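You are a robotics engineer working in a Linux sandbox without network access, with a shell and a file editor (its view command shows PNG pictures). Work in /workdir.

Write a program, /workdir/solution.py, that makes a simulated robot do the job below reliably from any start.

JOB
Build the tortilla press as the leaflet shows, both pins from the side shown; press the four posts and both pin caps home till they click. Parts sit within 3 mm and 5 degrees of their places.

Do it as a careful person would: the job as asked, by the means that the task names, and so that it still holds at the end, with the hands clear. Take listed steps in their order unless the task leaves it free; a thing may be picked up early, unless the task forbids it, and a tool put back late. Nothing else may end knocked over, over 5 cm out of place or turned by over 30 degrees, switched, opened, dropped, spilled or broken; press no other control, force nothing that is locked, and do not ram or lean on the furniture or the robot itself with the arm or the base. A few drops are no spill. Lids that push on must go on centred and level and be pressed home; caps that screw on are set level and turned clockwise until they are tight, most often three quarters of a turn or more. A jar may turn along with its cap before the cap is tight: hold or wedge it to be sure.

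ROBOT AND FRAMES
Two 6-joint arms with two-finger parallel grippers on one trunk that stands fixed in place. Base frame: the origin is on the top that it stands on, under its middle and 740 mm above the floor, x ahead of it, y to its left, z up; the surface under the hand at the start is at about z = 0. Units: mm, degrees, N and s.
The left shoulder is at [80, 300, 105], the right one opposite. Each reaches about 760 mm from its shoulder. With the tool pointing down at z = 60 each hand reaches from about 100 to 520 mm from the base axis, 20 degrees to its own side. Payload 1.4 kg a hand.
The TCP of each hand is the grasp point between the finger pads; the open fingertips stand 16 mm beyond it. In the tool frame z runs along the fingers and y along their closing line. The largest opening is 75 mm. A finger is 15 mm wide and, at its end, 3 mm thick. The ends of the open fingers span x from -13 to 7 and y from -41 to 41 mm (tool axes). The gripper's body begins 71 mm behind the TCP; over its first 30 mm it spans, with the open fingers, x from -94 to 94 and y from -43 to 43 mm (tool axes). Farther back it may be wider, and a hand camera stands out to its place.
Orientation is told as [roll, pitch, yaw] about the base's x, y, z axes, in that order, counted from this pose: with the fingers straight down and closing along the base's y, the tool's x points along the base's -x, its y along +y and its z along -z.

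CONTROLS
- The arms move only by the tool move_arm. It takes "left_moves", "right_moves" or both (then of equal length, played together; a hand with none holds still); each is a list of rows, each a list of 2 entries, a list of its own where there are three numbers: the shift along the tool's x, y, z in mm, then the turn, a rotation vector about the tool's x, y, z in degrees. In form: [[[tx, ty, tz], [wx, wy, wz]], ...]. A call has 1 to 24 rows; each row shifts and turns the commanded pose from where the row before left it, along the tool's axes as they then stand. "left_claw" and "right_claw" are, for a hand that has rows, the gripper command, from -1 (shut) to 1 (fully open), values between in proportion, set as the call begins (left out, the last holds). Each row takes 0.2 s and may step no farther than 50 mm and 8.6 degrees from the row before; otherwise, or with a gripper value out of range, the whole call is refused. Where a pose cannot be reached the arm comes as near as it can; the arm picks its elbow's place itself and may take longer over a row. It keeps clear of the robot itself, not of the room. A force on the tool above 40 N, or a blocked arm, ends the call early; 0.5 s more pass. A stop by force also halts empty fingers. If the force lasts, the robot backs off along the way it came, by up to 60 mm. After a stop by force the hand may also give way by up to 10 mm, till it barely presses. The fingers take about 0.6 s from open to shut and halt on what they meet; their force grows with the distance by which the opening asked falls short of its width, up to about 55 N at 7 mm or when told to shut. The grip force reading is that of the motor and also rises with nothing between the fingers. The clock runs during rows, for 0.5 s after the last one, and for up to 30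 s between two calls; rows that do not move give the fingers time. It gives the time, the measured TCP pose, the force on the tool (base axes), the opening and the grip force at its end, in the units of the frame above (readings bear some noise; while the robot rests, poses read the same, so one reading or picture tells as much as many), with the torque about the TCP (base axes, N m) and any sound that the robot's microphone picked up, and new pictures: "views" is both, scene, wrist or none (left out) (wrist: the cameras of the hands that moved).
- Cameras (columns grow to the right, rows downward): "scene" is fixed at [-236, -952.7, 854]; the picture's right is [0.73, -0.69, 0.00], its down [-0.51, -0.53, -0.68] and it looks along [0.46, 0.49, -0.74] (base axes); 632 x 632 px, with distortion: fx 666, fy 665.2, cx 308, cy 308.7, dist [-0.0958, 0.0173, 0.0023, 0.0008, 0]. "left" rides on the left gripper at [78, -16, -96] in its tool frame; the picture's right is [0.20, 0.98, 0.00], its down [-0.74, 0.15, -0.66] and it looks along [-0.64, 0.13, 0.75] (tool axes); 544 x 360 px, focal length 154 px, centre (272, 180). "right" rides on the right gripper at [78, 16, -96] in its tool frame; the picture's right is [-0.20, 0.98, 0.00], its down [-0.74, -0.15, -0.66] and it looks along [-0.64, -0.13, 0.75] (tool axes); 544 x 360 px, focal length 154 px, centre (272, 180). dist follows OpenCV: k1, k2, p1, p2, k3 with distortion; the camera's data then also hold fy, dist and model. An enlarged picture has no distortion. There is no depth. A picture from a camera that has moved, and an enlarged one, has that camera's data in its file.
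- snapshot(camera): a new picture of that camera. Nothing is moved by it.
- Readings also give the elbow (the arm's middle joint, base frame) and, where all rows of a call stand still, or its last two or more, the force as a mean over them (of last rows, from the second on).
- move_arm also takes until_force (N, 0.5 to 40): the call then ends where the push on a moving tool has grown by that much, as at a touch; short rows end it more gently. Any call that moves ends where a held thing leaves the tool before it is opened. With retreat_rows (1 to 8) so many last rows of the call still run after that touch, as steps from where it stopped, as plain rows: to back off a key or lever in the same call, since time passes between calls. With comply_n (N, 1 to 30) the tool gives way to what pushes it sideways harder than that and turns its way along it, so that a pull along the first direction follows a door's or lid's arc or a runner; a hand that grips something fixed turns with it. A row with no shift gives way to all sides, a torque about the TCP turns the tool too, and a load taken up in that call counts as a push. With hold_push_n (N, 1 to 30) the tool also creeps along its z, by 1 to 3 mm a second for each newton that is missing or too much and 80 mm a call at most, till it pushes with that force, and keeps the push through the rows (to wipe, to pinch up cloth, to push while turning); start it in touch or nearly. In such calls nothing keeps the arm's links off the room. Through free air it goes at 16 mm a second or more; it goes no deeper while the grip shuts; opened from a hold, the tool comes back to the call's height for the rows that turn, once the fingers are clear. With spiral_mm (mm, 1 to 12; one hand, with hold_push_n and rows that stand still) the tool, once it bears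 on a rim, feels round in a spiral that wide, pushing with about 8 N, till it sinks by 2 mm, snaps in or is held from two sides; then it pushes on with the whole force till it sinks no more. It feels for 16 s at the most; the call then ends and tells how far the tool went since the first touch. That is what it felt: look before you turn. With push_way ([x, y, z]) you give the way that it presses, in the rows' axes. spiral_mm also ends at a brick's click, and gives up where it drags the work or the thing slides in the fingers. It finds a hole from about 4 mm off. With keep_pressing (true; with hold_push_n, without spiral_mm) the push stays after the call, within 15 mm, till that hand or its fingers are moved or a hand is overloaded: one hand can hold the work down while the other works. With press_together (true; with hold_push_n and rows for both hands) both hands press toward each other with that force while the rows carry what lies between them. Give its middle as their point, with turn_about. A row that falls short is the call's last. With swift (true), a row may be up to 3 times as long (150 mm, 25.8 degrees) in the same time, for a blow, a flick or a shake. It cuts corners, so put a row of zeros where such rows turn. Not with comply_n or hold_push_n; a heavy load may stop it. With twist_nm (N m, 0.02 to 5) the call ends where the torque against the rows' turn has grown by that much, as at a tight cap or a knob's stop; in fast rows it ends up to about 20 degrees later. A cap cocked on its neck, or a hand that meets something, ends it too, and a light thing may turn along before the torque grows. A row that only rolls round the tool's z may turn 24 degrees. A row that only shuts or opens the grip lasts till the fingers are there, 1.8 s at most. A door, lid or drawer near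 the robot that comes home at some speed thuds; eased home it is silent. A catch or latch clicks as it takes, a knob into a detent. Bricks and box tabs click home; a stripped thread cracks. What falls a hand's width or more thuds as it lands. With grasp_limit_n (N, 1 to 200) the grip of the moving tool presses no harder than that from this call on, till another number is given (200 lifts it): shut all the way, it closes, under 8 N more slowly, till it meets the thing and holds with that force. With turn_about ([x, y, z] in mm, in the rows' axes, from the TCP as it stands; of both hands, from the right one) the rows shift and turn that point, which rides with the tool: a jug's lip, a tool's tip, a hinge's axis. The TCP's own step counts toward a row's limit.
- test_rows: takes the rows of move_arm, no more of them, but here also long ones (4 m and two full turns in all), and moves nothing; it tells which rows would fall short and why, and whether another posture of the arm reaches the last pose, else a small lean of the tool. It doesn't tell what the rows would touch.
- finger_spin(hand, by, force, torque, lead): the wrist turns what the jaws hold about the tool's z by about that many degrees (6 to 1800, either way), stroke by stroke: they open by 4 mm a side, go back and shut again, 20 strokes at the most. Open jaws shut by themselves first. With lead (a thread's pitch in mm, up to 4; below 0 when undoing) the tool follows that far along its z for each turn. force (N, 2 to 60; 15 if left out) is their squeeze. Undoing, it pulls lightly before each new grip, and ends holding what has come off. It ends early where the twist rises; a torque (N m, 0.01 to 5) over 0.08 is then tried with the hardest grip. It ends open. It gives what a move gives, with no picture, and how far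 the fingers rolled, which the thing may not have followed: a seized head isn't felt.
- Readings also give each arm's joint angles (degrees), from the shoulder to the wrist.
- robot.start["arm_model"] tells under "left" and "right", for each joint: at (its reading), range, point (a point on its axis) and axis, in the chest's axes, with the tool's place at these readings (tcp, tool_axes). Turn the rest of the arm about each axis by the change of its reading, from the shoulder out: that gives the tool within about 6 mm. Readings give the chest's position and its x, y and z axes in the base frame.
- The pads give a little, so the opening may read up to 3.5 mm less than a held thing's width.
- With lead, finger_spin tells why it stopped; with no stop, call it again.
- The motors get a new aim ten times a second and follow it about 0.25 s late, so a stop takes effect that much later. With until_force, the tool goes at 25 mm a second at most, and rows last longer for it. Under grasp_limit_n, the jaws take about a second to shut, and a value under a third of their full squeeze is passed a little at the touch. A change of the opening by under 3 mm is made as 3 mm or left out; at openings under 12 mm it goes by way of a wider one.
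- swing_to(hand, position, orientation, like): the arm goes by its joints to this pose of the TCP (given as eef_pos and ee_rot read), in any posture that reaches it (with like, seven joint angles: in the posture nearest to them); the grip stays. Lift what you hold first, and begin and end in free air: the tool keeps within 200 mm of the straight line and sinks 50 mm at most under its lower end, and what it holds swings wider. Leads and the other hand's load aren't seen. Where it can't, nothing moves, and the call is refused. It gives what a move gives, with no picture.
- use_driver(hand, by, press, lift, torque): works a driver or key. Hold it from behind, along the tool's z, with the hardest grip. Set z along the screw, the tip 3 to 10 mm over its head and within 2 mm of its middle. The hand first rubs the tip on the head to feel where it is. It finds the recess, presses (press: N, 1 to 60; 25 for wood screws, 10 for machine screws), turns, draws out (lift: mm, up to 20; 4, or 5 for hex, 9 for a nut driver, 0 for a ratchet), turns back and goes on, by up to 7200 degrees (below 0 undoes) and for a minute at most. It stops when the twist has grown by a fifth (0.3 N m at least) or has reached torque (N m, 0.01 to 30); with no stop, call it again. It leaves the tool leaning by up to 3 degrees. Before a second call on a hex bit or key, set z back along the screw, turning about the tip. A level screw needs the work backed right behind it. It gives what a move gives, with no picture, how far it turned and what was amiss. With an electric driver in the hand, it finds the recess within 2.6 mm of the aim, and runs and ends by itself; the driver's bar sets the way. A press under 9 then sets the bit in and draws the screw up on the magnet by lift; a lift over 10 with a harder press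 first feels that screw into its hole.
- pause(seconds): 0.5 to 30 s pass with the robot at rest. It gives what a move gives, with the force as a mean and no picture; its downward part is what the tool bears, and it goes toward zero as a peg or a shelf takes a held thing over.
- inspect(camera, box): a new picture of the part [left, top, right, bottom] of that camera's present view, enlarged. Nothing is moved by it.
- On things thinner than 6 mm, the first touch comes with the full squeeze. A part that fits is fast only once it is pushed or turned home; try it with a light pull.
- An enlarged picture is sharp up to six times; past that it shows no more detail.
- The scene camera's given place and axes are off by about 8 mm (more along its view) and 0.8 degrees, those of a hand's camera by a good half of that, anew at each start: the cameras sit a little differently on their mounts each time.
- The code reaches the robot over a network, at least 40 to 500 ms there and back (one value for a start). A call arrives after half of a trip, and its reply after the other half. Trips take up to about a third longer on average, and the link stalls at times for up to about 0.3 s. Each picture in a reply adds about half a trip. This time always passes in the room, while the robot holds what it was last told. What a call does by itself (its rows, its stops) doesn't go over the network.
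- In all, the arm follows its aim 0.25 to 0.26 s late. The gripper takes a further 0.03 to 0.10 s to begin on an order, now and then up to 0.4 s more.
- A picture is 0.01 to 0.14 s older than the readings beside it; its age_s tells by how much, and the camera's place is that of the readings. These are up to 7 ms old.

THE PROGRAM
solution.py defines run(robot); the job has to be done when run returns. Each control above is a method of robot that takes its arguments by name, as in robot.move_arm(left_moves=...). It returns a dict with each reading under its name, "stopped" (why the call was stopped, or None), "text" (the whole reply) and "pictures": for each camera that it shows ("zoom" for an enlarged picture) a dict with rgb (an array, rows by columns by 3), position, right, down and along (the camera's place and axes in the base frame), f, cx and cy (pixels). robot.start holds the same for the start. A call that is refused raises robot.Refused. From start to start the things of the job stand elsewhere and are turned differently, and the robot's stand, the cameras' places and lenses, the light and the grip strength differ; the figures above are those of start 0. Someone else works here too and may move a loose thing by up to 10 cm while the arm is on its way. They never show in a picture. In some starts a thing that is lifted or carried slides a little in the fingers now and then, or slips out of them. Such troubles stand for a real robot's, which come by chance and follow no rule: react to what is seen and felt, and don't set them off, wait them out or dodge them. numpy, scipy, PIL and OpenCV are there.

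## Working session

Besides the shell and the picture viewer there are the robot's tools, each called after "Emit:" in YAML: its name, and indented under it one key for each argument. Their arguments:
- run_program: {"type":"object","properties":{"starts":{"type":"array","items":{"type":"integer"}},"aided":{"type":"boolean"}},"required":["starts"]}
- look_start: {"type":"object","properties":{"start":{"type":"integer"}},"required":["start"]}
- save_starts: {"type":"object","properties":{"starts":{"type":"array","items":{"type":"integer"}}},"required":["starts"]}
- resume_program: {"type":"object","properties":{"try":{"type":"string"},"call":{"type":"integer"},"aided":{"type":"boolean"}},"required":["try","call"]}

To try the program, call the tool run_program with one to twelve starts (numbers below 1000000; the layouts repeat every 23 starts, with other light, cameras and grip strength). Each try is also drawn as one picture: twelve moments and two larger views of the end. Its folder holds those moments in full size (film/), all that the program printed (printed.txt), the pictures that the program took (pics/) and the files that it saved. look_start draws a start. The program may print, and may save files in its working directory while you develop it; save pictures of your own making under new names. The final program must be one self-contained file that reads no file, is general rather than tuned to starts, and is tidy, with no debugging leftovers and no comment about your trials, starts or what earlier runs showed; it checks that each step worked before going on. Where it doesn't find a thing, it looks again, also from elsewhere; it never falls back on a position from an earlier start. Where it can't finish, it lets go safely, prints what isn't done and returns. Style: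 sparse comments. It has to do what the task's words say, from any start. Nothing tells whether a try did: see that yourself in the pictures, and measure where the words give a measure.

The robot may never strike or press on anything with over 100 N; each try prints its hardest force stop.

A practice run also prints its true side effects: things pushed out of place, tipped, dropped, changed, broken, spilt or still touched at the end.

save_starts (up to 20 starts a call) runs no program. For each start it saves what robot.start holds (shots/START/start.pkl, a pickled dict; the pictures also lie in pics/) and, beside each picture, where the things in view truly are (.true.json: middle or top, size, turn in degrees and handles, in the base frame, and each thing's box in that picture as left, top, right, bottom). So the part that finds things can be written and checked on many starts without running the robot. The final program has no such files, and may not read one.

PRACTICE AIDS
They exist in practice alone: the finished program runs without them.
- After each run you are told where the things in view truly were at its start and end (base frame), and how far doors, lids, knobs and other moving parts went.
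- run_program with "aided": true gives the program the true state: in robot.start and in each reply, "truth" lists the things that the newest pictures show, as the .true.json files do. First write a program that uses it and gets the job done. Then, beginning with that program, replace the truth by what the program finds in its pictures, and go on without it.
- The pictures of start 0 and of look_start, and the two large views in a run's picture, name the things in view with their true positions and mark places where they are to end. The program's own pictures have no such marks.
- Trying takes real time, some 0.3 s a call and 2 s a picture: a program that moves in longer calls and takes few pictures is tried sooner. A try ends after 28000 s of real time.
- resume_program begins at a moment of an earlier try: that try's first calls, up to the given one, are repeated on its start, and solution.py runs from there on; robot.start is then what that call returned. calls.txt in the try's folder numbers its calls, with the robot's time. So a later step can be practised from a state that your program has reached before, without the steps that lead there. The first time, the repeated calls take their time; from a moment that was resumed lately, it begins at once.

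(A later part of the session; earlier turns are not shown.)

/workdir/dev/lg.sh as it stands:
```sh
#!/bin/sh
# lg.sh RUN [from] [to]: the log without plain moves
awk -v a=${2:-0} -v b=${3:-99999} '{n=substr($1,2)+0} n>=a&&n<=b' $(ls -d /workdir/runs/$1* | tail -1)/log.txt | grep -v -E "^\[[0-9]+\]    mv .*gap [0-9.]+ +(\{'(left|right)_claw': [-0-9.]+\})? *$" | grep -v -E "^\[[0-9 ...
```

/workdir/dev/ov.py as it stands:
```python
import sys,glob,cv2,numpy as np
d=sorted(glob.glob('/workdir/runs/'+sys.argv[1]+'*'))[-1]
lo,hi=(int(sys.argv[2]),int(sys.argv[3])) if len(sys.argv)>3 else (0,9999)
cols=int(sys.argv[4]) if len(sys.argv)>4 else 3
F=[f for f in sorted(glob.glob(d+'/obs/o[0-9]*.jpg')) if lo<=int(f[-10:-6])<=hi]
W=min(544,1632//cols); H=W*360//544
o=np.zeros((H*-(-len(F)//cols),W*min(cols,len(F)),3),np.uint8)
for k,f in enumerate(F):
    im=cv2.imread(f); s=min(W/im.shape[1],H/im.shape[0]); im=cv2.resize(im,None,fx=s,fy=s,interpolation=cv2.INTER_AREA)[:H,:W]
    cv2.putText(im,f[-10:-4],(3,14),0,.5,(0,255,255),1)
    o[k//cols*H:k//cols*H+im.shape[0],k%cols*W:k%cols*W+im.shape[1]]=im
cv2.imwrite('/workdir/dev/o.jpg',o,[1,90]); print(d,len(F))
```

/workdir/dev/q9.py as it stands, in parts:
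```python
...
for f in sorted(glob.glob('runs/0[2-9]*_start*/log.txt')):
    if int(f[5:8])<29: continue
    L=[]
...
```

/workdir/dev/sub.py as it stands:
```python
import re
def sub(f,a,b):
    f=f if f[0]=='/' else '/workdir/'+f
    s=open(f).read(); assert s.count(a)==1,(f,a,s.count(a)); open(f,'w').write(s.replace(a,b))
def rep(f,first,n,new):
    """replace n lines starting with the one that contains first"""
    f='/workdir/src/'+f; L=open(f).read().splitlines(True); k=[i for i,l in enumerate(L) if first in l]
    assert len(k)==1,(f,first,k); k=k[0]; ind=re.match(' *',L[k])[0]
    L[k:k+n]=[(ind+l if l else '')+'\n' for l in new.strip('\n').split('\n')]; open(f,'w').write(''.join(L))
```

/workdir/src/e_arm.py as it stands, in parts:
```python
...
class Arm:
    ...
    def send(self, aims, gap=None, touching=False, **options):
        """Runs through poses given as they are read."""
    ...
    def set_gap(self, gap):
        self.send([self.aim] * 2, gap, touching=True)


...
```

```bash
cd /workdir; grep -n -E "^\[[0-9]+\]   pin |CYCLE|BACK" runs/054_start180/log.txt | cut -d: -f2- | awk '/CYCLE/{c++} {print}' | cut -c1-110 | sed -n 48,75p; echo ...; grep -E "^\[[0-9]+\]   pin |CYCLE|BACK" runs/054_start180/log.txt | cut -c1-110 | tail -52
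```

```text
[453]   pin [  0.5 -48.8  -0.6] [  0.8 -48.8   1.3] [-4.8 -3.5 -2.5] [344.45 -22.12]
[456]   pin [ -0.2 -34.5  -0.6] [  0.  -34.5   1.4] [-5.  -3.3 -2.7] [344.35 -22.25]
[459]   pin [  0.4 -22.6  -0.1] [  0.6 -22.6   1.4] [-4.  -4.  -0.5] [344.07 -22.05]
[462]   pin [  0.4 -20.    0.1] [  0.7 -20.    1.3] [-4.3 -4.  -1.2] [344.12 -22.  ]
[462] CYCLE 3 0 0
[465]   pin [  0.7 -20.2  -1.4] [ -0.2 -20.5   5. ] [2.8 7.2 4.4] [345.51 -24.28]
[469]   pin [  0.2 -28.6  -1.2] [  1.1 -28.6  -0.8] [1.  2.5 1.2] [345.37 -23.86]
[472]   pin [  0.4 -42.8  -1.6] [  1.2 -42.8  -1.1] [3.  4.  2.2] [345.31 -23.86]
[475]   pin [  0.3 -56.5  -2.1] [  1.4 -56.5  -1.7] [3.5 3.2 0.2] [345.29 -23.83]
[478]   pin [ -0.5 -70.8  -2.3] [  0.7 -70.8  -2.4] [4.3 3.  1.2] [345.31 -23.8 ]
[481]   pin [ -2.2 -86.3  -2.9] [ -1.  -86.3  -3.8] [ 4.1  2.3 -0.4] [345.25 -23.54]
[484]   pin [ -1.9 -91.6  -2.6] [ -0.9 -91.6  -3.6] [4.1 3.1 0.3] [345.4  -23.21]
[484] BACK
[487]   pin [  1.6 -82.5  -1.6] [  2.6 -82.5  -3.2] [-4.6 -2.9 -2.4] [344.49 -23.07]
[490]   pin [  0.2 -80.7  -0.5] [  0.8 -80.7  -2.5] [-5.4 -2.2 -1.3] [344.57 -22.91]
[493]   pin [  0.3 -80.4  -0.7] [  0.5 -80.3  -1.8] [-4.5 -3.1 -1.7] [344.53 -22.79]
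[496]   pin [ -1.  -82.4  -0. ] [ -0.5 -82.4  -1.3] [-0.9 -1.4 -0.4] [344.41 -22.66]
[499]   pin [ -1.2 -74.1   1.3] [ -0.  -74.1  -0.2] [-4.5 -5.5 -0.2] [344.2  -21.36]
[503]   pin [ -1.9 -74.3   0.2] [ -0.3 -74.3  -0.9] [-5.2 -6.9 -1.3] [344.01 -20.55]
[507]   pin [ -2.8 -74.   -0.5] [ -1.5 -74.   -0.7] [-4.1 -6.1 -1.8] [344.08 -19.55]
[511]   pin [ -3.  -74.4  -0.4] [ -1.4 -74.4   0.2] [-3.5 -5.2 -3.5] [344.3  -18.78]
[515]   pin [ -2.1 -73.9  -0.1] [ -0.7 -73.9   1.3] [-3.7 -5.6 -2.5] [344.48 -17.8 ]
[515] CYCLE 1.6 -2 0
[518]   pin [ -2.3 -78.6  -3.3] [ -1.6 -78.7   0.8] [ 3.2  2.8 -0.8] [345.68 -19.66]
[522]   pin [ -0.8 -85.7  -0.6] [ -0.1 -85.7  -0.8] [ 1.9  2.  -1.1] [345.65 -20.38]
[525]   pin [ -0.4 -91.7  -1.1] [  0.4 -91.7  -1.5] [5.2 3.2 0.2] [345.64 -20.17]
[525] BACK
[528]   pin [  1.8 -82.    1.4] [  1.8 -82.    2.4] [-3.3 -2.6 -0.7] [345.06 -19.61]
...
[749]   pin [  0.6 -55.7  -2. ] [  1.6 -55.7  -2.1] [5.4 3.8 0.3] [346.16 -20.42]
[752]   pin [  0.1 -70.7  -1.9] [  1.2 -70.7  -2.4] [ 5.2  2.7 -0.6] [346.02 -20.54]
[755]   pin [ -0.4 -87.3  -2.3] [  0.4 -87.3  -2.9] [ 2.3  2.5 -0.5] [345.9  -20.22]
[758]   pin [ -0.8 -92.1  -2.1] [ -0.2 -92.1  -2.9] [ 4.4  2.8 -0.3] [346.08 -20.32]
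[758] BACK
[761]   pin [  0.3 -80.   -3.1] [  1.1 -80.   -2.6] [-4.4 -3.1 -0.9] [345.55 -20.14]
[764]   pin [  0.3 -80.7  -1.3] [  1.3 -80.8  -2.3] [-4.6 -2.7 -1.3] [345.7  -20.06]
[767]   pin [  0.3 -81.6  -0.5] [  0.4 -81.7  -2. ] [-5.7 -3.  -1.1] [345.26 -19.85]
[770]   pin [  0.5 -79.4  -3.4] [  1.4 -79.4  -2.5] [-5.4 -3.1 -1.6] [345.32 -20.03]
[773]   pin [  0.1 -77.9  -3.3] [  0.3 -77.8  -1.3] [-4.9 -3.5 -2.7] [345.37 -20.24]
[776]   pin [  0.6 -82.2   4.1] [ -1.2 -82.2   4.2] [-3.7 -2.2 -1.2] [345.41 -19.64]
[779]   pin [ -0.3 -82.5   1.1] [ -0.2 -82.6   0.8] [-3.2 -2.1 -1.1] [345.36 -19.47]
[782]   pin [ -0.3 -71.7  -2.1] [ -0.  -71.7  -2.9] [-2.9 -5.  -0.5] [345.32 -17.96]
[785]   pin [ -2.3 -72.3  -0.5] [ -0.1 -72.4  -4. ] [-4.3 -7.1 -1.4] [345.   -15.83]
[789]   pin [ -3.  -72.8   0.3] [ -1.9 -72.8  -1.4] [-3.6 -5.6 -1.4] [345.1  -15.72]
[793]   pin [ -2.3 -72.7  -0.3] [ -1.4 -72.7  -1.2] [-4.1 -6.3 -2.6] [344.97 -15.72]
[797]   pin [ -3.1 -73.   -0. ] [ -2.1 -73.    0. ] [-4.2 -5.5 -1.7] [345.06 -14.94]
[801]   pin [ -3.4 -72.9  -0.3] [ -2.  -73.    0.3] [-3.8 -5.4 -2.5] [345.13 -14.49]
[801] CYCLE -3 0 0
[804]   pin [ -4.1 -82.    2.3] [ -3.2 -82.    0.6] [5.5 2.5 0.8] [346.96 -13.65]
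[808]   pin [ -1.1 -92.9  -2.4] [  0.  -92.9  -4. ] [ 4.2  2.  -0.6] [347.03 -13.5 ]
[808] BACK
[811]   pin [  3.1 -80.   -0.1] [  3.  -80.   -2.1] [-4.2 -2.7 -1.8] [345.85 -14.48]
[814]   pin [ -0.1 -81.2   0.6] [  0.3 -81.2  -0.3] [-4.6 -2.5 -2.9] [345.72 -14.53]
[817]   pin [ -0.9 -73.5   0.9] [  0.2 -73.5  -0.6] [-2.6 -6.3 -1.3] [345.03 -13.37]
[821]   pin [ -3.1 -73.5  -1.1] [ -2.1 -73.6  -1.8] [-4.5 -5.6 -2.3] [344.78 -13.05]
[825]   pin [ -4.1 -73.3  -1.7] [ -2.9 -73.3  -2.2] [-5.3 -6.5 -4.1] [344.86 -12.95]
[829]   pin [ -4.  -73.4  -1.2] [ -2.8 -73.4  -1.1] [-5.8 -6.3 -3.8] [344.98 -12.19]
[833]   pin [ -4.1 -73.2  -1.4] [ -2.7 -73.2  -0.4] [-3.7 -5.2 -3. ] [344.85 -11.87]
[833] CYCLE 1.6 1.5 1.5
[836]   pin [ -2.2 -78.8  -1.9] [ -1.5 -78.9   1.4] [ 2.6  2.5 -1.4] [346.05 -13.9 ]
[840]   pin [ -3.1 -88.2  -2.5] [ -2.4 -88.2  -3.2] [ 0.3  0.2 -1.3] [346.28 -14.42]
[840] BACK
[843]   pin [ -2.8 -88.    3.8] [ -2.8 -88.3   6.8] [-3.9 -1.9 -2. ] [345.56 -12.84]
[846]   pin [  0.8 -79.7  -0.4] [  0.8 -79.7  -0.6] [-4.2 -2.6 -2.7] [345.55 -12.72]
[849]   pin [  0.  -76.5   4.3] [  1.  -76.5   1.9] [-3.9 -6.6 -1.3] [344.9 -10.9]
[853]   pin [ -0.3 -69.3  -0.9] [  0.4 -69.3   0.1] [-2.5 -3.4 -2.1] [345.11 -11.73]
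[856]   pin [  0.  -54.9  -0.2] [  0.3 -54.9   0.7] [-5.3 -4.2 -2.9] [345.1  -11.78]
[859]   pin [ -0.1 -42.   -0.2] [  0.4 -42.    0.5] [-4.1 -4.9 -0.5] [344.9  -12.01]
[862]   pin [  0.2 -32.    0.8] [  0.7 -32.    0.9] [-4.4 -5.5 -0.7] [344.78 -11.87]
[865]   pin [  0.5 -22.3   1.2] [  1.  -22.3   1. ] [-4.5 -5.   0.4] [344.71 -11.97]
[868]   pin [  0.5 -22.2   1.2] [  1.  -22.2   1. ] [-4.3 -5.2  0.2] [344.72 -12.02]
[872]   pin [  0.6 -18.7   1.5] [  1.1 -18.7   1.2] [-3.6 -3.9 -0.1] [344.74 -12.12]
[872] CYCLE 4.5 0 0
[875]   pin [  0.8 -19.   -1.5] [  0.1 -19.2   4.9] [1.4 4.3 5.4] [346.72 -14.65]
[879]   pin [  0.7 -24.9  -1.3] [  1.5 -25.   -0.2] [-0.6  4.   2.7] [346.61 -14.74]
[882]   pin [  0.8 -36.4  -1.8] [  1.6 -36.4  -0.5] [-0.1  2.2  2.4] [346.79 -14.36]
[885]   pin [  0.7 -48.   -2.2] [  1.7 -48.   -1.3] [3.1 4.9 2.1] [346.55 -14.52]
[888]   pin [  0.4 -62.5  -2.2] [  1.7 -62.5  -1.9] [4.4 3.1 1.6] [346.55 -14.45]
[891]   pin [ -1.  -78.5  -3.3] [  0.  -78.5  -3.8] [ 5.1  3.2 -0.5] [346.41 -14.26]
[894]   pin [ -1.5 -91.5  -2.8] [ -0.2 -91.5  -3.5] [ 2.9  1.7 -0.1] [346.47 -14.35]
[894] BACK
```

```bash
cd /workdir; grep -n -E "PIN_|def pin_shape|def post_shape|POST_Y|POSTS =|BARS =|DECK" src/c_shapes.py | head -20; sed -n '/def pin_shape/,/return/p;/def post_shape/,/return/p' src/c_shapes.py; sed -n '/def pin_grasps/,/^def cap/p' src/h_plan.py
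```

```text
120:DECK, SOCKET_DEPTH, POST_Y = 26.8, 14.8, 23.7
122:BORE, PLATE, PIN_SLOPE = 4.6, 18.0, 4.0
123:PIN_PLACES, CAP_PLACES = ((0.3, -41.7, 22.3), (-54.7, -41.7, 22.3)), ((53.4, 35, 17.5), (53.4, -25, 17.5))
127:    s = Shape().box((-130, -81.7, 0), (130, 81.7, DECK))
129:        s.patch(HINGE_X, side * POST_Y, DECK, 24.8, 16.8, 2.0)
130:        s.patch(FULCRUM_X, side * POST_Y, DECK, 32.8, 16.8, 2.0)
131:        s.patch(-107, side * 58, DECK + 0.5, 26, 32, 2.0)
135:def post_shape(width, height):
163:def pin_shape():
183:    for x, y, _ in PIN_PLACES:
def post_shape(width, height):
    w = width / 2
    s = Shape().box((-w, -8, 1.5), (w, 8, height), under=0.4)
    foot = corners_of((1.5 - w, -6.5, 0), (w - 1.5, 6.5, 0))[[0, 2, 6, 4]]
    for i in range(4):
        s.line(foot[i - 1], foot[i], -Z, unit(unit(foot[i - 1] + foot[i]) - Z))
    for side in (-1, 1):
        s.ring(np.array([0, 8 * side, height - 15]), side * Y, BORE, weight=2.0)
    return s.solid(np.vstack([foot, corners_of((-w, -8, 1.5), (w, 8, 1.5))[::2]]))
def pin_shape():
    s = Shape().rod(-8 * Y, 7.6 * Y, 8.9).rod(7.6 * Y, 79 * Y, 4).rod(79 * Y, 84 * Y, 4, 1.5)
    return s.ring(-8 * Y, -Y, 8.8, True).ring(7.6 * Y, Y, 8.8, True).ring(84 * Y, Y, 1.5, True)
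def pin_grasps():
    out = [grasp((0, -2.5, 2.2), flip * X, rot(X * tilt) @ -Z, 18, spare=11)
           for flip in (-1, 1) for tilt in range(-55, 56, 5)]
    return out + [grasp((0, y, z), flip * X, rot(X * tilt) @ -Z, 8, 4 + y / 20, 12)
                  for y, z in ((26, 2.0), (40, 2.4), (54, 2.8)) for flip in (-1, 1) for tilt in (-20, 0, 20)]


def cap_grasps():
```

```bash
cd /workdir; sed -i 's/if int(f\[5:8\])<29: continue/if not 29<=int(f[5:8])<=50: continue/' dev/q9.py; python3 dev/q9.py
```

```text
132
cols: aims hx hz tx tz | hx hz tx tz prog strokes deepest drag
good mean [  2.4   0.    0.1   0.1  -0.1   0.2   0.1   0.2  -0.   16.9   4.4 -15.2   0.9]
good sd   [1.3 0.7 0.6 0.6 0.7 0.7 0.7 0.6 0.7 1.3 3.  2.  1.5]
bad 20
[[  1.    0.2  -0.5  -0.   -0.9  -0.4   0.4  -0.2  -2.5  10.4   4.  -19.5   0.3]
 [  4.    0.4   0.5   0.2   1.1   0.9   0.3   2.5  -1.    1.6   7.  -17.5   7.1]
 [  2.   -0.3   0.   -1.2   0.5  -1.7   0.2  -1.9  -1.6   8.9   7.  -18.9   1.5]
 [  5.   -0.4  -0.1  -0.5   0.3  -0.4   0.6   0.6  -3.5   3.9  18.  -17.    1. ]
 [  2.   -0.7   1.    0.   -0.9   0.1   0.9   0.6  -2.3  12.1   5.  -18.1   2. ]
 [  1.    0.6  -0.5   0.4  -0.4   0.8  -0.1   1.3  -2.9   9.2   5.  -18.2   0.9]
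 [  1.   -1.3   0.6  -1.   -0.6  -0.9   1.7   0.1  -2.2   8.7   5.  -17.6   1.3]
 [ 10.    0.6  -2.1   1.2  -3.8  -0.6  -0.5  -0.   -5.3   7.8   5.  -15.6   0.8]
 [  2.   -0.3   0.5  -1.    0.9  -0.1   0.   -0.8  -1.8  10.5   5.  -12.5   0.4]
 [  1.    0.9  -0.1   0.9   0.5   0.8  -0.3   0.3  -2.4   8.7   6.  -17.8   1.4]
 [  3.    0.4  -0.3   0.8  -0.2   0.3  -1.7   1.2  -3.1  10.9   5.  -17.5   1.2]
 [  8.    1.5  -1.4   0.6  -1.    1.5  -0.9   2.5  -4.6   3.2   6.  -18.    2.8]
 [  4.   -0.4   0.6  -0.4   1.   -1.3   0.    1.3  -1.3   3.6   6.  -15.7   6. ]
 [  3.   -0.9  -0.6  -1.3  -0.3  -0.8  -0.6   0.   -4.    5.    7.  -75.8   1. ]
 [  4.    0.5  -3.5   0.2  -4.5   1.2   7.6   1.7   9.7   7.6  11.  -15.1   3.9]
 [  4.    1.1   0.5   1.2   1.   -1.5  -0.5   2.6  -2.4   2.7   6.  -14.7   4. ]
 [  8.   -0.9  -1.2  -1.2  -1.5   0.6  -0.    0.   -1.4  12.5   8.  -67.5   2.9]
 [  4.   -0.9  -1.4  -0.4  -1.5  -0.6  -0.9  -0.   -3.2   9.1  13.  -26.6  13.1]
 [  2.   -0.2  -0.9   0.1  -0.6   1.1   2.    1.4  -0.5   9.1   5.  -15.6   1.7]
 [  4.    0.   -0.2   0.3   0.3   0.1  -1.3   1.   -2.4  10.6   7.  -16.4   1. ]]
late trouble
[[  2.    1.6   1.    0.7   0.9   1.4   1.    0.8   1.2  13.3  36.  -18.4  15.8]]
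```

```bash
cd /workdir; for s in 178 182 184 185 187; do echo == $s; grep -E "TROUBLE|checkpoint|force" runs/050_start$s/log.txt | cut -c1-210; done
```

```text
== 178
[67] checkpoint fit_post
[118] checkpoint fit_post
[171] checkpoint fit_post
[184] TROUBLE the right hand was stopped on its way ['attempt:2504', 'g:2705', 'fit_post:2141', 'fetch:2129', 'put_down:2018', 'travel:1183']
[196] checkpoint fit_post
[227] TROUBLE the tall post is not seen where it was expected ['attempt:2504', 'g:2705', 'fit_post:2141', 'fetch:2125', 'pick:2003', 'check_grip:1910']
[239] checkpoint fit_post
[266] checkpoint fit_post
[334] checkpoint lay
[370] checkpoint fit_pin
[416] checkpoint fit_cap
[476] checkpoint review
[486] checkpoint lay
[486] checkpoint lay
[520] checkpoint fit_pin
[560] checkpoint fit_cap
[619] checkpoint review
[629] checkpoint lay
== 182
[89] checkpoint fit_post
[95] TROUBLE the short post is not seen where it was expected ['attempt:2504', 'g:2705', 'fit_post:2141', 'fetch:2125', 'pick:1983', 'observe2:2589', 'observe:1051']
[108] checkpoint fit_post
[164] checkpoint fit_post
[226] checkpoint fit_post
[257] TROUBLE the left hand finds no free way ['attempt:2504', 'g:2705', 'fit_post:2141', 'fetch:2125', 'pick:1980', 'travel:1181']
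[270] checkpoint fit_post
[365] checkpoint fit_post
[432] checkpoint lay
[490] checkpoint fit_pin
[558] checkpoint fit_cap
[640] checkpoint review
[649] checkpoint lay
[649] checkpoint lay
[708] checkpoint fit_pin
[770] checkpoint fit_cap
[840] checkpoint review
[850] checkpoint lay
== 184
[46] checkpoint fit_post
[195] checkpoint fit_post
[266] checkpoint fit_post
[313] checkpoint fit_post
[355] checkpoint lay
[392] checkpoint fit_pin
[442] TROUBLE the pin is not seen where it was expected ['attempt:2504', 'g:2705', 'fit_pin:2402', 'aim_pin:2353', 'look_at_pin:2331', 'observe2:2589', 'observe:1051']
[464] checkpoint fit_pin
[464] checkpoint review
[469] checkpoint lay
[507] checkpoint fit_cap
[586] checkpoint review
[597] checkpoint lay
[597] checkpoint lay
[631] checkpoint fit_pin
[669] checkpoint fit_cap
[896] checkpoint review
[906] checkpoint lay
== 185
[60] checkpoint fit_post
[113] checkpoint fit_post
[164] checkpoint fit_post
[261] checkpoint fit_post
[319] checkpoint lay
[377] checkpoint fit_pin
[426] checkpoint fit_cap
[489] checkpoint review
[498] checkpoint lay
[498] checkpoint lay
[508]    mv l 2 t 772.8 [346.8, 296.3, 23.2] F [0.1, 0.5, 0.9] gap 29.7 {'left_claw': -1.0} stopped in row 1 (left hand): the force on the tool passed its limit at 40 N (the readings are from after the stop); t
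[517]    mv l 6 t 789.1 [376.2, 302.2, 38.8] F [-1.1, -2.9, 16.9] gap 29.7  stopped in row 5 (left hand): the force on the tool passed its limit at 46 N (the readings are from after the stop); the commanded pos
[523] TROUBLE the lever is not seen where it was expected ['attempt:2504', 'g:2705', 'lay:2277', 'fetch:2125', 'pick:1983', 'observe2:2589', 'observe:1051']
[543] checkpoint lay
[605] checkpoint fit_pin
[689] TROUBLE the pin does not go through ['attempt:2504', 'g:2705', 'fit_pin:2406']
[710] checkpoint fit_pin
[710] checkpoint review
[715] checkpoint lay
[763] checkpoint fit_cap
[834] checkpoint review
[844] checkpoint lay
== 187
[55] checkpoint fit_post
[127] checkpoint fit_post
[219] checkpoint fit_post
[278] checkpoint fit_post
[331] checkpoint lay
[363] TROUBLE the left hand was stopped on its way ['attempt:2504', 'g:2705', 'lay:2279', 'roll_in:2212', 'travel:1183']
[375] checkpoint lay
[434] TROUBLE the base is not seen where it was expected ['attempt:2504', 'g:2705', 'lay:2277', 'fetch:2125', 'pick:1983', 'observe2:2589', 'observe:1051']
[453] checkpoint lay
[474] checkpoint fit_pin
[533] checkpoint fit_cap
[602] checkpoint review
[612] checkpoint lay
[612] checkpoint lay
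[645] checkpoint fit_pin
[685] checkpoint fit_cap
[752] checkpoint review
[762] checkpoint lay
```

```bash
cd /workdir; echo 178; sh dev/lg.sh 050_start178 178 186 330; echo 187; sh dev/lg.sh 050_start187 354 366 330;  sh dev/lg.sh 050_start187 420 437 260; echo 185;  sh dev/lg.sh 050_start185 498 524 300
```

```text
178
[184] mv r 7 t 314.5 [332.2, -25.5, 87.7] F [-0.5, -0.2, 0.0] gap 0.0 stopped in row 7 (right hand): the held thing left the tool; the commanded pose is now the measured one ['stopped in row 7 (right hand): the held thing left the tool; the commanded pose is now the measured one']
[184] TROUBLE the right hand was stopped on its way ['attempt:2504', 'g:2705', 'fit_post:2141', 'fetch:2129', 'put_down:2018', 'travel:1183']
187
[355] obs l ['0.94 0.95 0.95 lid'] lid: [ 3.2 1.8 -2.5 0.3 -1. 0. ]
[363] mv l 16 t 575.4 [318.9, 253.9, 131.7] F [-0.6, 0.8, -0.8] gap 0.0 stopped in row 4 (left hand): the held thing left the tool; the commanded pose is now the measured one ['stopped in row 4 (left hand): the held thing left the tool; the commanded pose is now the measured one']
[363] TROUBLE the left hand was stopped on its way ['attempt:2504', 'g:2705', 'lay:2279', 'roll_in:2212', 'travel:1183']
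[421] obs lw ['1.43 0.54 0.77 base', '1.41 0.55 0.79 base', '1.37 0.57 0.80 base'] base: [ 1.3 1.3 -0.9 0.1 0.1 -0.1] lid: [ 0.3 0. 0. 0.1 -0.5 0. ]
[421] set lid [5. 4.8] [-3.7 -1.6] [-3.6 -3.4 6.5] [-4.8 -2.4 2.8]
[427] obs lw ['1.43 0.55 0.80 base', '1.41 0.55 0.78 base', '1.38 0.55 0.78 base'] base: [ 2. 1.5 -0.7 0.1 0. 0.4] lid: [ 0.6 0. -0.1 0.1 -1.1 0.1]
[427] set lid [5. 5.] [-3.9 -1.4] [-3.9 -3.7 6.5] [-7.3 -0.7 2.5]
[431] obs lw ['1.39 0.50 0.82 base', '1.15 0.65 0.65 lid', '1.21 0.67 0.67 lid'] base: [-1.4 -1.8 -0.7 -0.1 0. -0.1] lid: [-0.7 -1.2 -2.7 0.3 -0.7 -0.3]
[431] lay lid [3.3 5.8 6. ] [-3.3 -0.5]
[431] plan lid 12.2 0.5s | l w30/46 tilt -11>-10 to [365. 85. 68.]
[434] obs l ['1.14 0.41 0.41 base', '1.11 0.45 0.45 base', '1.06 0.44 0.44 base'] base: [-0. 0. 0. 0. 0. 0.] lid: [ 0. -0. 0. -0. 0. 0.]
[434] TROUBLE the base is not seen where it was expected ['attempt:2504', 'g:2705', 'lay:2277', 'fetch:2125', 'pick:1983', 'observe2:2589', 'observe:1051']
185
[498] obs lw ['1.72 0.87 0.89 lid'] base: [-0.2 0.9 -1.5 0.3 0.2 0.2] lid: [-0.4 1.5 -0.9 0.9 0.4 0.3]
[498] checkpoint lay
[498] lay lid [0.2 0.5 0.3] [ 0.2 -0.6]
[498] checkpoint lay
[498] lay lever [211.4 325. 69.2] [211.4 322.6]
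[498] plan lever 15.3 0.1s | l w30/46 tilt 0>0 to [375. 310. 23.] | l w30/46 tilt -20>-20 to [357. -20. 91.]
[501] obs l ['0.73 0.75 0.75 lever', '0.64 0.74 0.74 lever', '0.50 0.75 0.75 lever'] lever: [-2.7 -2.4 -0.3 -0.2 -1.1 -0.9]
[504] obs l ['0.96 0.96 0.96 lever'] lever: [ 1.8 0.2 -0.4 0.1 0.4 -0.2]
[508] mv l 2 t 772.8 [346.8, 296.3, 23.2] F [0.1, 0.5, 0.9] gap 29.7 {'left_claw': -1.0} stopped in row 1 (left hand): the force on the tool passed its limit at 40 N (the readings are from after the stop); the commanded pose is now the measured one ['stops so far: 1, the hardest at 40 N', 'stopped i
[509] mv l 5 t 774.6 [347.5, 295.9, 60.4] F [-1.7, 0.0, -2.3] gap 29.7 ['stops so far: 1, the hardest at 40 N']
[512] mv l 24 t 781.8 [382.1, 297.6, 91.7] F [2.1, -0.4, 1.9] gap 29.7 ['stops so far: 1, the hardest at 40 N']
[513] mv l 2 t 783.0 [377.3, 301.2, 65.5] F [1.8, -0.9, 0.9] gap 29.7 ['stops so far: 1, the hardest at 40 N']
[514] mv l 5 t 784.8 [377.3, 300.9, 38.5] F [-0.1, -3.8, 22.6] gap 29.7 ['stops so far: 1, the hardest at 40 N']
[515] mv l 2 t 786.1 [375.2, 301.5, 34.8] F [-1.3, -4.1, 27.1] gap 29.7 ['stops so far: 1, the hardest at 40 N']
[516] mv l 2 t 787.4 [375.1, 301.7, 33.0] F [-0.8, -4.1, 30.2] gap 29.7 ['stops so far: 1, the hardest at 40 N']
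[517] mv l 6 t 789.1 [376.2, 302.2, 38.8] F [-1.1, -2.9, 16.9] gap 29.7 stopped in row 5 (left hand): the force on the tool passed its limit at 46 N (the readings are from after the stop); the commanded pose is now the measured one ['stops so far: 2, the hardest at 46 N', 'stopped in row 5 (left han
[518] mv l 2 t 791.6 [379.3, 301.5, 41.1] F [0.9, -0.2, 1.4] gap 45.6 {'left_claw': 0.23} ['stops so far: 2, the hardest at 46 N']
[519] mv l 5 t 793.5 [377.4, 303.1, 73.4] F [-0.4, 0.0, -2.9] gap 45.6 ['stops so far: 2, the hardest at 46 N']
[519] plan lever 8.0 0.0s | l w30/46 tilt -20>-20 to [357. -20. 91.]
[521] mv l 24 t 806.8 [378.0, 295.8, 64.5] F [-2.8, 0.4, -1.4] gap 45.6 {'left_claw': 0.23} ['stops so far: 2, the hardest at 46 N']
[522] mv l 1 t 807.9 [380.1, 297.4, 65.4] F [1.1, -0.3, 1.3] gap 45.6 {'left_claw': 0.23} ['stops so far: 2, the hardest at 46 N']
[523] obs l ['0.04 0.04 0.04 lever', '0.01 0.09 0.09 lever', '-0.06 0.08 0.08 lever'] lever: [ 0. 0. 0. -0. 0. 0.]
[523] TROUBLE the lever is not seen where it was expected ['attempt:2504', 'g:2705', 'lay:2277', 'fetch:2125', 'pick:1983', 'observe2:2589', 'observe:1051']
[524] mv l 5 t 810.7 [380.2, 296.4, 109.1] F [-0.1, 0.4, -1.2] gap 45.6 ['stops so far: 2, the hardest at 46 N']
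```

```bash
cd /workdir; python3 dev/ov.py 050_start185 500 524 3; grep -E "^\[50[5-8]\]" runs/050_start185/log.txt | cut -c1-200; ls runs/050_start185/obs | grep -E "o05[0-4]"
```

```text
/workdir/runs/050_start185 3
[506]    mv l 2 t 770.0 [346.3, 297.2, 40.6] F [2.6, 0.9, 1.9] gap 45.9   
[507]    mv l 4 t 771.6 [346.6, 296.7, 23.3] F [-0.6, 1.1, 1.5] gap 45.9   
[508]    mv l 2 t 772.8 [346.8, 296.3, 23.2] F [0.1, 0.5, 0.9] gap 29.7 {'left_claw': -1.0} stopped in row 1 (left hand): the force on the tool passed its limit at 40 N (the readings are from after th
o0501_0.jpg
o0504_0.jpg
o0523_0.jpg
o0535_s.jpg
o0539_0.jpg
o0541_s.jpg
o0547_0.jpg
```

View /workdir/dev/o.jpg

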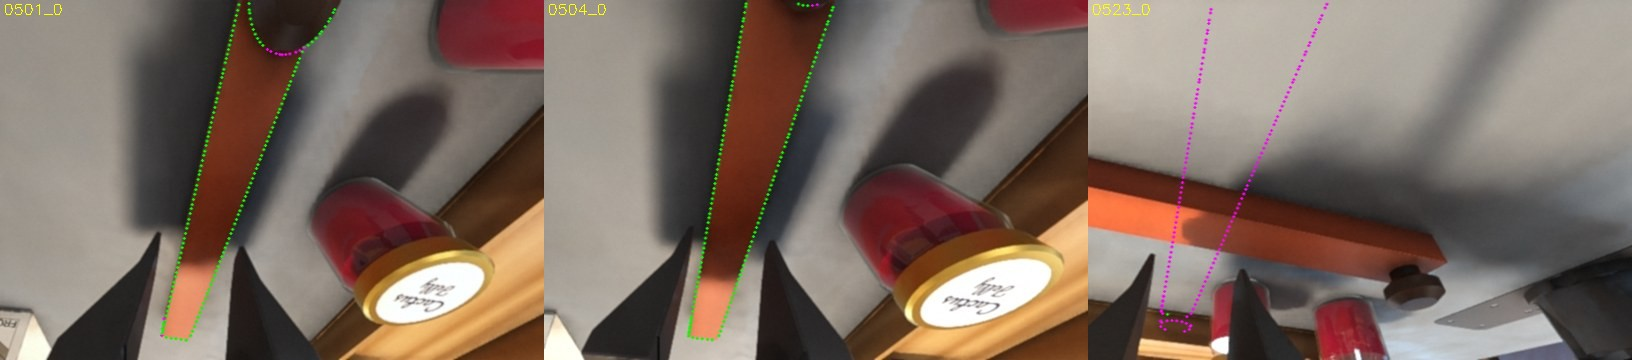

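```bash
cd /workdir; ls runs/050_start185/film; grep -E "^\[5(2[4-9]|3[0-9]|4[0-9])\]" runs/050_start185/log.txt | grep -v " mv " | cut -c1-250; python3 dev/ov.py 050_start185 535 541 2; grep -E "^(50[89]|51[0-9])" runs/050_start185/calls.txt | cut -c1-200
```

```text
00_0s.png
01_68s.png
02_113s.png
03_163s.png
04_229s.png
05_315s.png
06_438s.png
07_605s.png
08_843s.png
09_984s.png
10_1149s.png
11_1293s.png
[535] examined (1797, 1798) 9s []
[538] survey ['lever'] [372. 308.  25.] left
[539] obs l ['0.91 0.92 0.92 crate'] crate: [-5.4 -4.9  1.4 -0.7  0.2 -0.6]
[541]   sight lever 1.02 1.00 1 [344. 308.  22.]
[541] examined (482, 544) 4s [('lever', 344, 308)]
[543] checkpoint lay
[543]   lay lever [212.3 327.4  69.2] [212.3 326.7]
[543] plan lever 15.6 0.1s | l w30/46 tilt 15>15 to [367. 321.  23.] | l w30/46 tilt -20>-20 to [357. -20.  91.]
[547] obs l ['0.90 0.91 0.91 lever'] lever: [-3.7 -0.9  0.1 -0.1 -0.4 -0.3]
/workdir/runs/050_start185 3
508 772.8 s move_arm
509 774.6 s move_arm
510 775.1 s test_rows
511 776.0 s test_rows
512 781.8 s move_arm
513 783.0 s move_arm
514 784.8 s move_arm
515 786.1 s move_arm
516 787.4 s move_arm
517 789.1 s move_arm
518 791.6 s move_arm
519 793.5 s move_arm
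```

View /workdir/runs/050_start185/film.png

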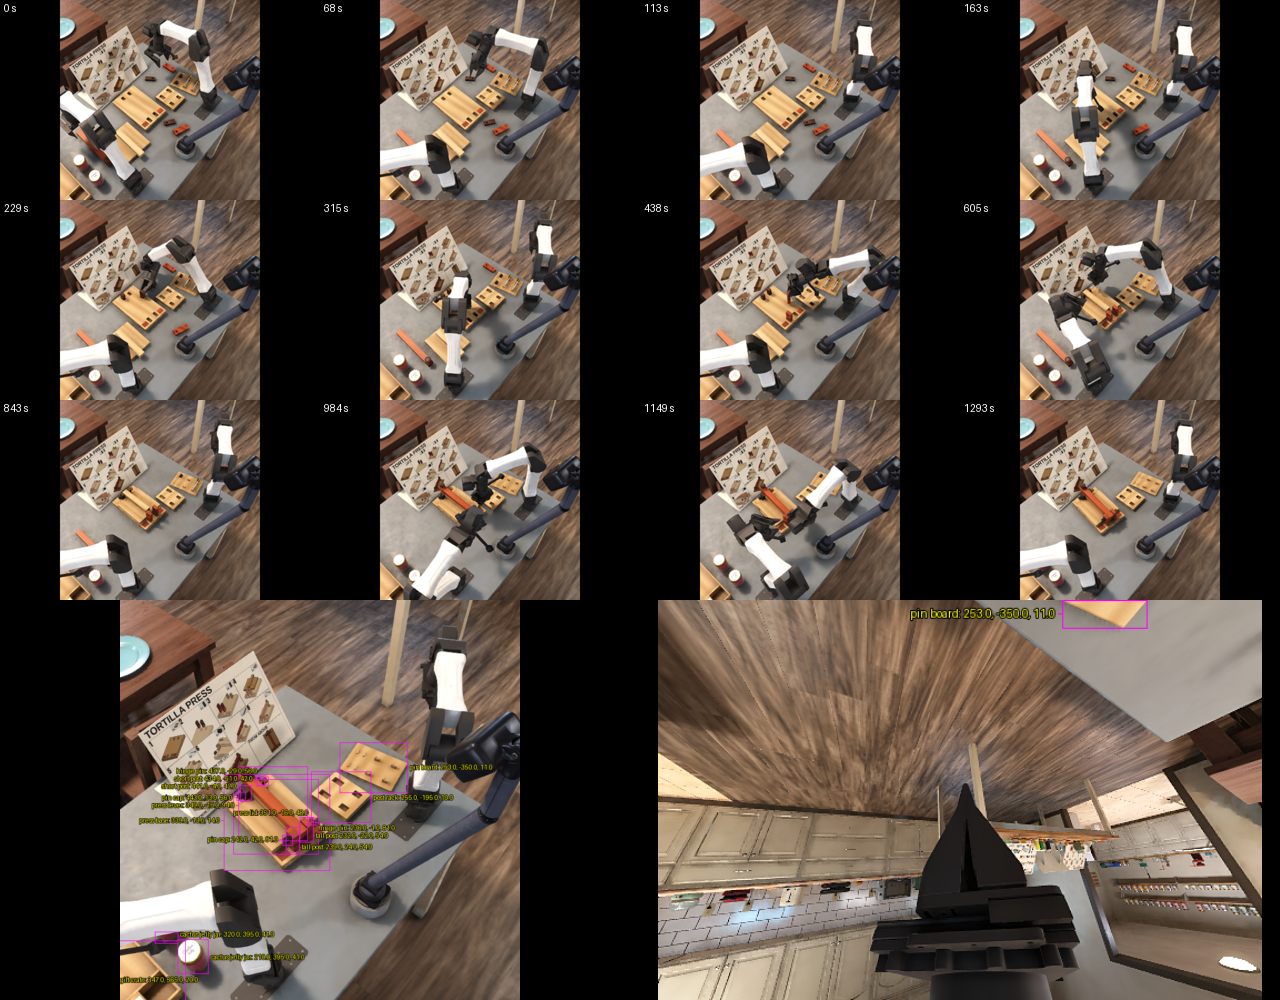

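```bash
cd /workdir; python3 - <<'EOF'
exec(open('/workdir/dev/sub.py').read())
sub('src/e_arm.py','''        self.send([self.aim] * 2, gap, touching=True)
''','''        """A stop by force halts the fingers too, so the order is then given again."""
        for _ in range(4):
            if not self.send([self.aim] * 2, gap, touching=True)["stopped"]:
                return
''')
EOF
echo 187; sh dev/lg.sh 050_start187 375 474 170 | grep -v " mv " | grep -v sight; echo 184;  sh dev/lg.sh 050_start184 400 444 170 | grep -v " mv "
```

```text
187
[375] examined (1764, 1796) 5s [('lid', 316, 309)]
[375] checkpoint lay
[375] lay lid [144. 310.7 26.6] [-144. 110.9]
[375] plan lid 9.7 0.1s | l w30/46 tilt -10>-10 to [360. 84. 68.]
[378] obs l ['0.86 0.89 0.89 lid'] lid: [-3. 8.3 -3. 0.3 -0.9 1.2]
[381] obs l ['0.87 0.88 0.88 lid'] lid: [-0.7 0.6 0.4 -0. 0.2 0. ]
[391] obs lw ['1.76 0.86 0.86 base'] base: [ 1.4 -2.2 0.9 -0.4 -0.1 0.4] lid: [ 0.3 0.3 -0.2 0. -0.2 0.1]
[391] roll lid -1 [-0.4 4.4 -4.3] [-0.4 4.2 -4.2] [ 4.6 -4.8 -1.4]
[395] obs lw ['1.68 0.81 0.81 lid'] base: [-0.2 -0.9 -1.5 0. 0. 0.1] lid: [-0.7 -0.4 1. -0.3 0.1 0.1]
[395] roll lid -1 [-1.3 1.8 1.2] [-1.5 1.9 2. ] [ 5.2 -2.8 -2.9]
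[398] obs lw ['1.68 0.81 0.81 lid'] base: [-0.1 -0.6 0.6 -0.1 -0.3 -0.2] lid: [-0.2 -0.3 0.4 -0.1 -0.2 -0.2]
[398] roll lid -1 [ 0.1 -0.7 -0.5] [ 0.1 -1.5 0.1] [ 4.3 -2. -3.3]
[401] obs lw ['1.73 0.87 0.87 lid'] base: [ 0.3 0.2 -0.9 0.4 0.1 0. ] lid: [ 1. 0.7 -1.2 0.3 0. 0. ]
[401] roll lid -1 [1.2 0.2 3.2] [ 1.5 -0.6 2.4] [-0.4 -0.1 -2.6]
[404] obs lw ['1.44 0.58 0.85 base', '1.12 0.56 0.56 lid', '1.07 0.57 0.57 lid'] base: [ 2. 2.6 -2.1 0.2 0.2 0.1] lid: [ 0.1 0. 0.1 0.1 -0.1 0.1]
[404] roll lid -1 [-1.4 -3.7 3.3] [-1.1 -4. 1.9] [-0.5 1.3 -2.3]
[409] obs lw ['1.45 0.59 0.80 base', '1.18 0.55 0.55 lid', '1.13 0.55 0.55 lid'] base: [ 2.6 3.1 -1.6 0.2 0.2 0.4] lid: [ 0. -0. 0. -0. -0. -0.]
[409] set lid [0. 3.7] [-2.7 -2.8] [-2.7 -4.2 4.2] [ 2.8 -3.3 -3. ]
[415] obs lw ['1.41 0.54 0.79 base', '1.08 0.54 0.54 lid', '1.06 0.53 0.53 lid'] base: [ 1. 1.8 -0.9 0.1 -0. 0.4] lid: [-0.1 0. -0.1 0. -0. 0.1]
[415] set lid [5. 4.2] [-2.9 -0.5] [-2.9 -2.8 6.2] [-7.2 0.9 -1.2]
[421] obs lw ['1.43 0.54 0.77 base', '1.41 0.55 0.79 base', '1.37 0.57 0.80 base'] base: [ 1.3 1.3 -0.9 0.1 0.1 -0.1] lid: [ 0.3 0. 0. 0.1 -0.5 0. ]
[421] set lid [5. 4.8] [-3.7 -1.6] [-3.6 -3.4 6.5] [-4.8 -2.4 2.8]
[427] obs lw ['1.43 0.55 0.80 base', '1.41 0.55 0.78 base', '1.38 0.55 0.78 base'] base: [ 2. 1.5 -0.7 0.1 0. 0.4] lid: [ 0.6 0. -0.1 0.1 -1.1 0.1]
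[427] set lid [5. 5.] [-3.9 -1.4] [-3.9 -3.7 6.5] [-7.3 -0.7 2.5]
[431] obs lw ['1.39 0.50 0.82 base', '1.15 0.65 0.65 lid', '1.21 0.67 0.67 lid'] base: [-1.4 -1.8 -0.7 -0.1 0. -0.1] lid: [-0.7 -1.2 -2.7 0.3 -0.7 -0.3]
[431] lay lid [3.3 5.8 6. ] [-3.3 -0.5]
[431] plan lid 12.2 0.5s | l w30/46 tilt -11>-10 to [365. 85. 68.]
[434] obs l ['1.14 0.41 0.41 base', '1.11 0.45 0.45 base', '1.06 0.44 0.44 base'] base: [-0. 0. 0. 0. 0. 0.] lid: [ 0. -0. 0. -0. 0. 0.]
[434] TROUBLE the base is not seen where it was expected ['attempt:2504', 'g:2705', 'lay:2277', 'fetch:2125', 'pick:1983', 'observe2:2589', 'observe:1051']
[446] examined (1764, 1796) 21s []
[449] survey ['base', 'lid'] [361. 85. 49.] left
[451] examined (489, 544) 3s [('base', 360, 85), ('lid', 373, 87)]
[453] checkpoint lay
[453] lay lid [0.6 0.6 2.2] [0.6 3.3]
[453] plan lid 17.2 0.7s | l w30/46 tilt -10>-10 to [362. 85. 68.]
[458] obs l ['1.57 0.72 0.72 lid', '1.39 0.69 0.69 lid', '1.17 0.70 0.70 lid'] base: [ 0.2 -2.5 0.6 -0.8 -0.2 -0.2] lid: [ 0.7 -2.1 0.6 -1. -0.3 -0.1]
[467] obs lw ['1.78 0.89 0.91 lid'] base: [-1.5 -2.3 -0.1 0.5 0. 0.1] lid: [-0.3 0.2 0.6 -0.1 -0.1 0.2]
[467] set lid [-0.1 -3.4] [0.7 2.3] [ 0.7 1.9 -1. ] [0.5 1.3 0.6]
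[470] obs lw ['1.76 0.88 0.89 lid'] base: [-0.1 -0.6 -0.1 -0. 0. 0.3] lid: [ 0.2 0. -0.1 0. -0.1 0.1]
[470] set lid [-0.1 -3.4] [-0.4 0.1] [-0.4 0.2 -1.3] [-2.5 3.8 0.7]
[474] obs lw ['1.73 0.87 0.87 lid'] base: [ 0.9 1.3 -0. 0.2 0. -0.2] lid: [ 0.8 0.4 -0. -0.3 0. -0.1]
[474] lay lid [0.6 0.4 0.7] [-0.6 -0.9]
[474] checkpoint fit_pin
[474] plan pin 7.9 0.2s | r w18/29 tilt -20>-22 to [456. 20. 67.]
184
[401] obs r ['0.97 0.97 0.97 board'] board: [-0.5 -1.3 0. -0.1 0. -0.1] pin: [-0. -0. -0. 0. 0. -0.]
[411] obs rw ['1.75 0.84 0.93 pin'] base: [ 0.1 2. -0.7 0.2 0.3 0. ] pin: [-0.1 0.9 2. 0.4 0.1 -0.2]
[411] pin [ 0.2 -92.8 40.6] [ 0.4 -92.8 41.3] [-1.8 1. -1.7] [ 286.2 -367.67]
[415] obs rw ['1.67 0.79 0.79 pin'] base: [ 0.2 0.4 0.1 -0.2 0.1 -0.1] pin: [-0.2 -1. -1.4 -0.8 0. 0.1]
[415] pin [ 0.4 -83.2 -2.8] [ 0.2 -83.2 -2.8] [ 3. -3.7 0.2] [ 286.45 -367.29]
[418] obs rw ['1.75 0.86 0.87 pin'] base: [ 0. -0.1 -0.2 -0.1 0. -0. ] pin: [-0. 0.1 0.5 0.7 0. -0.1]
[418] pin [ 0.2 -80. 1.8] [ 0. -80. 2.9] [ 2. -2.6 0. ] [ 286.5 -367.2]
[421] obs rw ['1.66 0.77 0.77 pin'] base: [ 0.1 0. 0.1 -0. 0. 0.1] pin: [-0.1 -0.9 -1.3 -0.3 0. 0.1]
[421] pin [ -0.6 -81.3 -2.1] [ -0.3 -81.3 -2.5] [ 3.8 -3.2 -0.2] [ 286.64 -367.14]
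[424] obs rw ['1.66 0.78 0.78 pin'] base: [ 0. 0.3 0.3 -0. 0. -0.1] pin: [-0.2 -1. -1.6 -0.1 0.1 0. ]
[424] pin [ 0.1 -83.1 -1.8] [ -0.1 -83.1 -2.5] [ 3.7 -3.9 -0.1] [ 286.77 -366.95]
[427] obs rw ['1.66 0.79 0.79 pin'] base: [-0. 0. 0.4 -0. 0. 0.1] pin: [-0.3 -1.8 -2.2 -0.4 0.2 0.1]
[427] pin [ -0.1 -84. -2.2] [ -0.2 -84. -2.9] [ 3.7 -2.7 0.7] [ 286.83 -366.99]
[430] obs rw ['1.64 0.78 0.78 pin'] base: [-0.3 0.2 0.2 -0.2 0. 0.2] pin: [-0.1 -0.5 -0.2 -0.6 0.1 -0.5]
[430] pin [ -1.8 -82.1 -1.2] [ -0.9 -82.1 -2.2] [ 3.1 -3.7 0.5] [ 286.59 -366.55]
[433] obs rw ['1.56 0.72 0.74 pin', '1.51 0.71 0.71 pin', '1.46 0.70 0.70 pin'] base: [ 0.2 0.1 0.2 -0. 0.1 0. ] pin: [-0.2 -1. -1.2 -0.4 0.2 -0.1]
[433] pin [ 0.8 -83.1 -2.2] [ 1.1 -83.1 -3.3] [ 4.2 -4.5 0.3] [ 286.84 -366.32]
[436] obs rw ['1.49 0.65 0.65 pin', '1.42 0.65 0.65 pin', '1.37 0.63 0.63 pin'] base: [ 0. -0. 0.3 -0.1 0. 0.1] pin: [-0. -1.6 -2. -0.1 0.1 0.1]
[436] pin [ 0.4 -84.7 -1.9] [ 0.4 -84.7 -2.6] [ 2.4 -5. 1.4] [ 286.89 -366.17]
[439] obs rw ['1.32 0.51 0.51 pin', '1.37 0.57 0.57 pin', '1.30 0.54 0.54 pin'] base: [-0.3 0.8 0.1 0. 0.1 -0.1] pin: [ 0.5 -3.6 -4.1 0.9 -0.6 0.8]
[439] pin [ 3.1 -88.4 -3.8] [ 1.9 -88.4 -3.6] [ 2.3 -3.7 -0.5] [ 286.69 -365.42]
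[442] obs rw ['1.31 0.48 0.48 pin', '1.22 0.46 0.46 pin', '1.19 0.45 0.45 pin'] base: [ 0. 0. -0. 0. -0. -0.] pin: [ 0. 0. -0. -0. -0. 0.]
[442] TROUBLE the pin is not seen where it was expected ['attempt:2504', 'g:2705', 'fit_pin:2402', 'aim_pin:2353', 'look_at_pin:2331', 'observe2:2589', 'observe:1051']
```

```bash
cd /workdir; sh dev/lg.sh 050_start184 669 896 150 | grep -v " mv " | grep -E "plan|cap \[|span|TROUBLE|press +(2|50|26) " | head -70; echo;  sh dev/lg.sh 050_start184 46 195 190 | grep -E "plan|TROUBLE"; echo; sh dev/lg.sh 050_start182 226 365 190 | grep -E "plan|TROUBLE"
```

```text
[681] plan cap 10.6 4.5s | l w18/29 tilt -56>-56 to [ 182. -317. 88.]
[767] plan pin 10.6 25.2s | r w0/0 tilt -10>-10 to [ 182. -423. 86.]
[817] plan cap 21.3 19.1s | r w18/29 tilt -15>0 to [ 249. -316. 68.] | l w18/29 tilt -55>-56 to [ 183. -315. 89.]
[849] plan cap 11.1 3.9s | l w18/29 tilt -55>-56 to [ 183. -315. 89.]
[867] cap [ 3.9 28.9 32.9] [ 1.3 -2.5 -0.4] [-0.2 0.5 1.4] [ 286.71 -365.25]
[880] cap [ 1.3 14.2 2.5] [-1.7 6.2 0. ] [ 0.3 -2.5 1.6] [ 287.01 -365.75]
[883] cap [-0.8 14.9 0.8] [-3.1 9.1 -0.8] [ 0.3 -1.8 1. ] [ 286.95 -365.65]
[885] press 2 (([-0.5, 0.8, 0.2, -0.1, -0.1, -0.1]), ([-1.1, 8.9, 0.6])) (([ 0.7, 0.1, 1.4, -0.1, 0. , -0.3]), ([ 0.1, -1. , 1.6]))
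[891] press 26 (([-5.4, -0.3, 1.5, 0. , -1.2, 0.3]), ([ 2.2, 15.2, 4.5])) (([ 6.1, 4. , 1. , -1.6, 1.5, -0.7]), ([ -0.1, -19.8, 1.9]))
[893] span 25.164759856744496

[128] plan short post 23.2 32.5s | r w24/37 tilt 0>0 to [ 282. -386. 47.] | r w24/37 tilt 30>-60 to [ 304. -321. 80.] | r w24/37 tilt 0>0 to [ 387. -342. 70.]
[148] plan short post 16.2 0.1s | r w24/37 tilt 30>-60 to [ 309. -412. 80.] | r w24/37 tilt 0>0 to [ 387. -342. 70.]
[166] plan short post 7.0 0.0s | r w24/37 tilt 0>-0 to [ 387. -341. 70.]

[256] plan tall post 25.9 10.9s | l w32/45 tilt -23>-22 to [300. 50. 46.] | r w32/45 tilt 38>-52 to [269. 147. 105.] | l w16/29 tilt -7>-7 to [405. 72. 94.]
[257] TROUBLE the left hand finds no free way ['attempt:2504', 'g:2705', 'fit_post:2141', 'fetch:2125', 'pick:1980', 'travel:1181']
[298] plan tall post 26.0 13.5s | r w32/45 tilt 0>-0 to [303. 47. 47.] | r w32/45 tilt 38>-52 to [269. 147. 105.] | l w16/29 tilt -7>-7 to [405. 72. 94.]
[320] plan tall post 18.3 0.1s | r w32/45 tilt 38>-52 to [325. 142. 105.] | l w16/29 tilt -7>-7 to [405. 72. 94.]
[337] plan tall post 9.3 0.0s | l w16/29 tilt -8>-7 to [405. 72. 94.]
[365] plan tall post 24.9 1.9s | r w32/45 tilt -15>-15 to [301. 44. 47.] | l w32/45 tilt 30>-60 to [267. 150. 104.] | l w16/29 tilt -7>-8 to [405. 119. 94.]
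```

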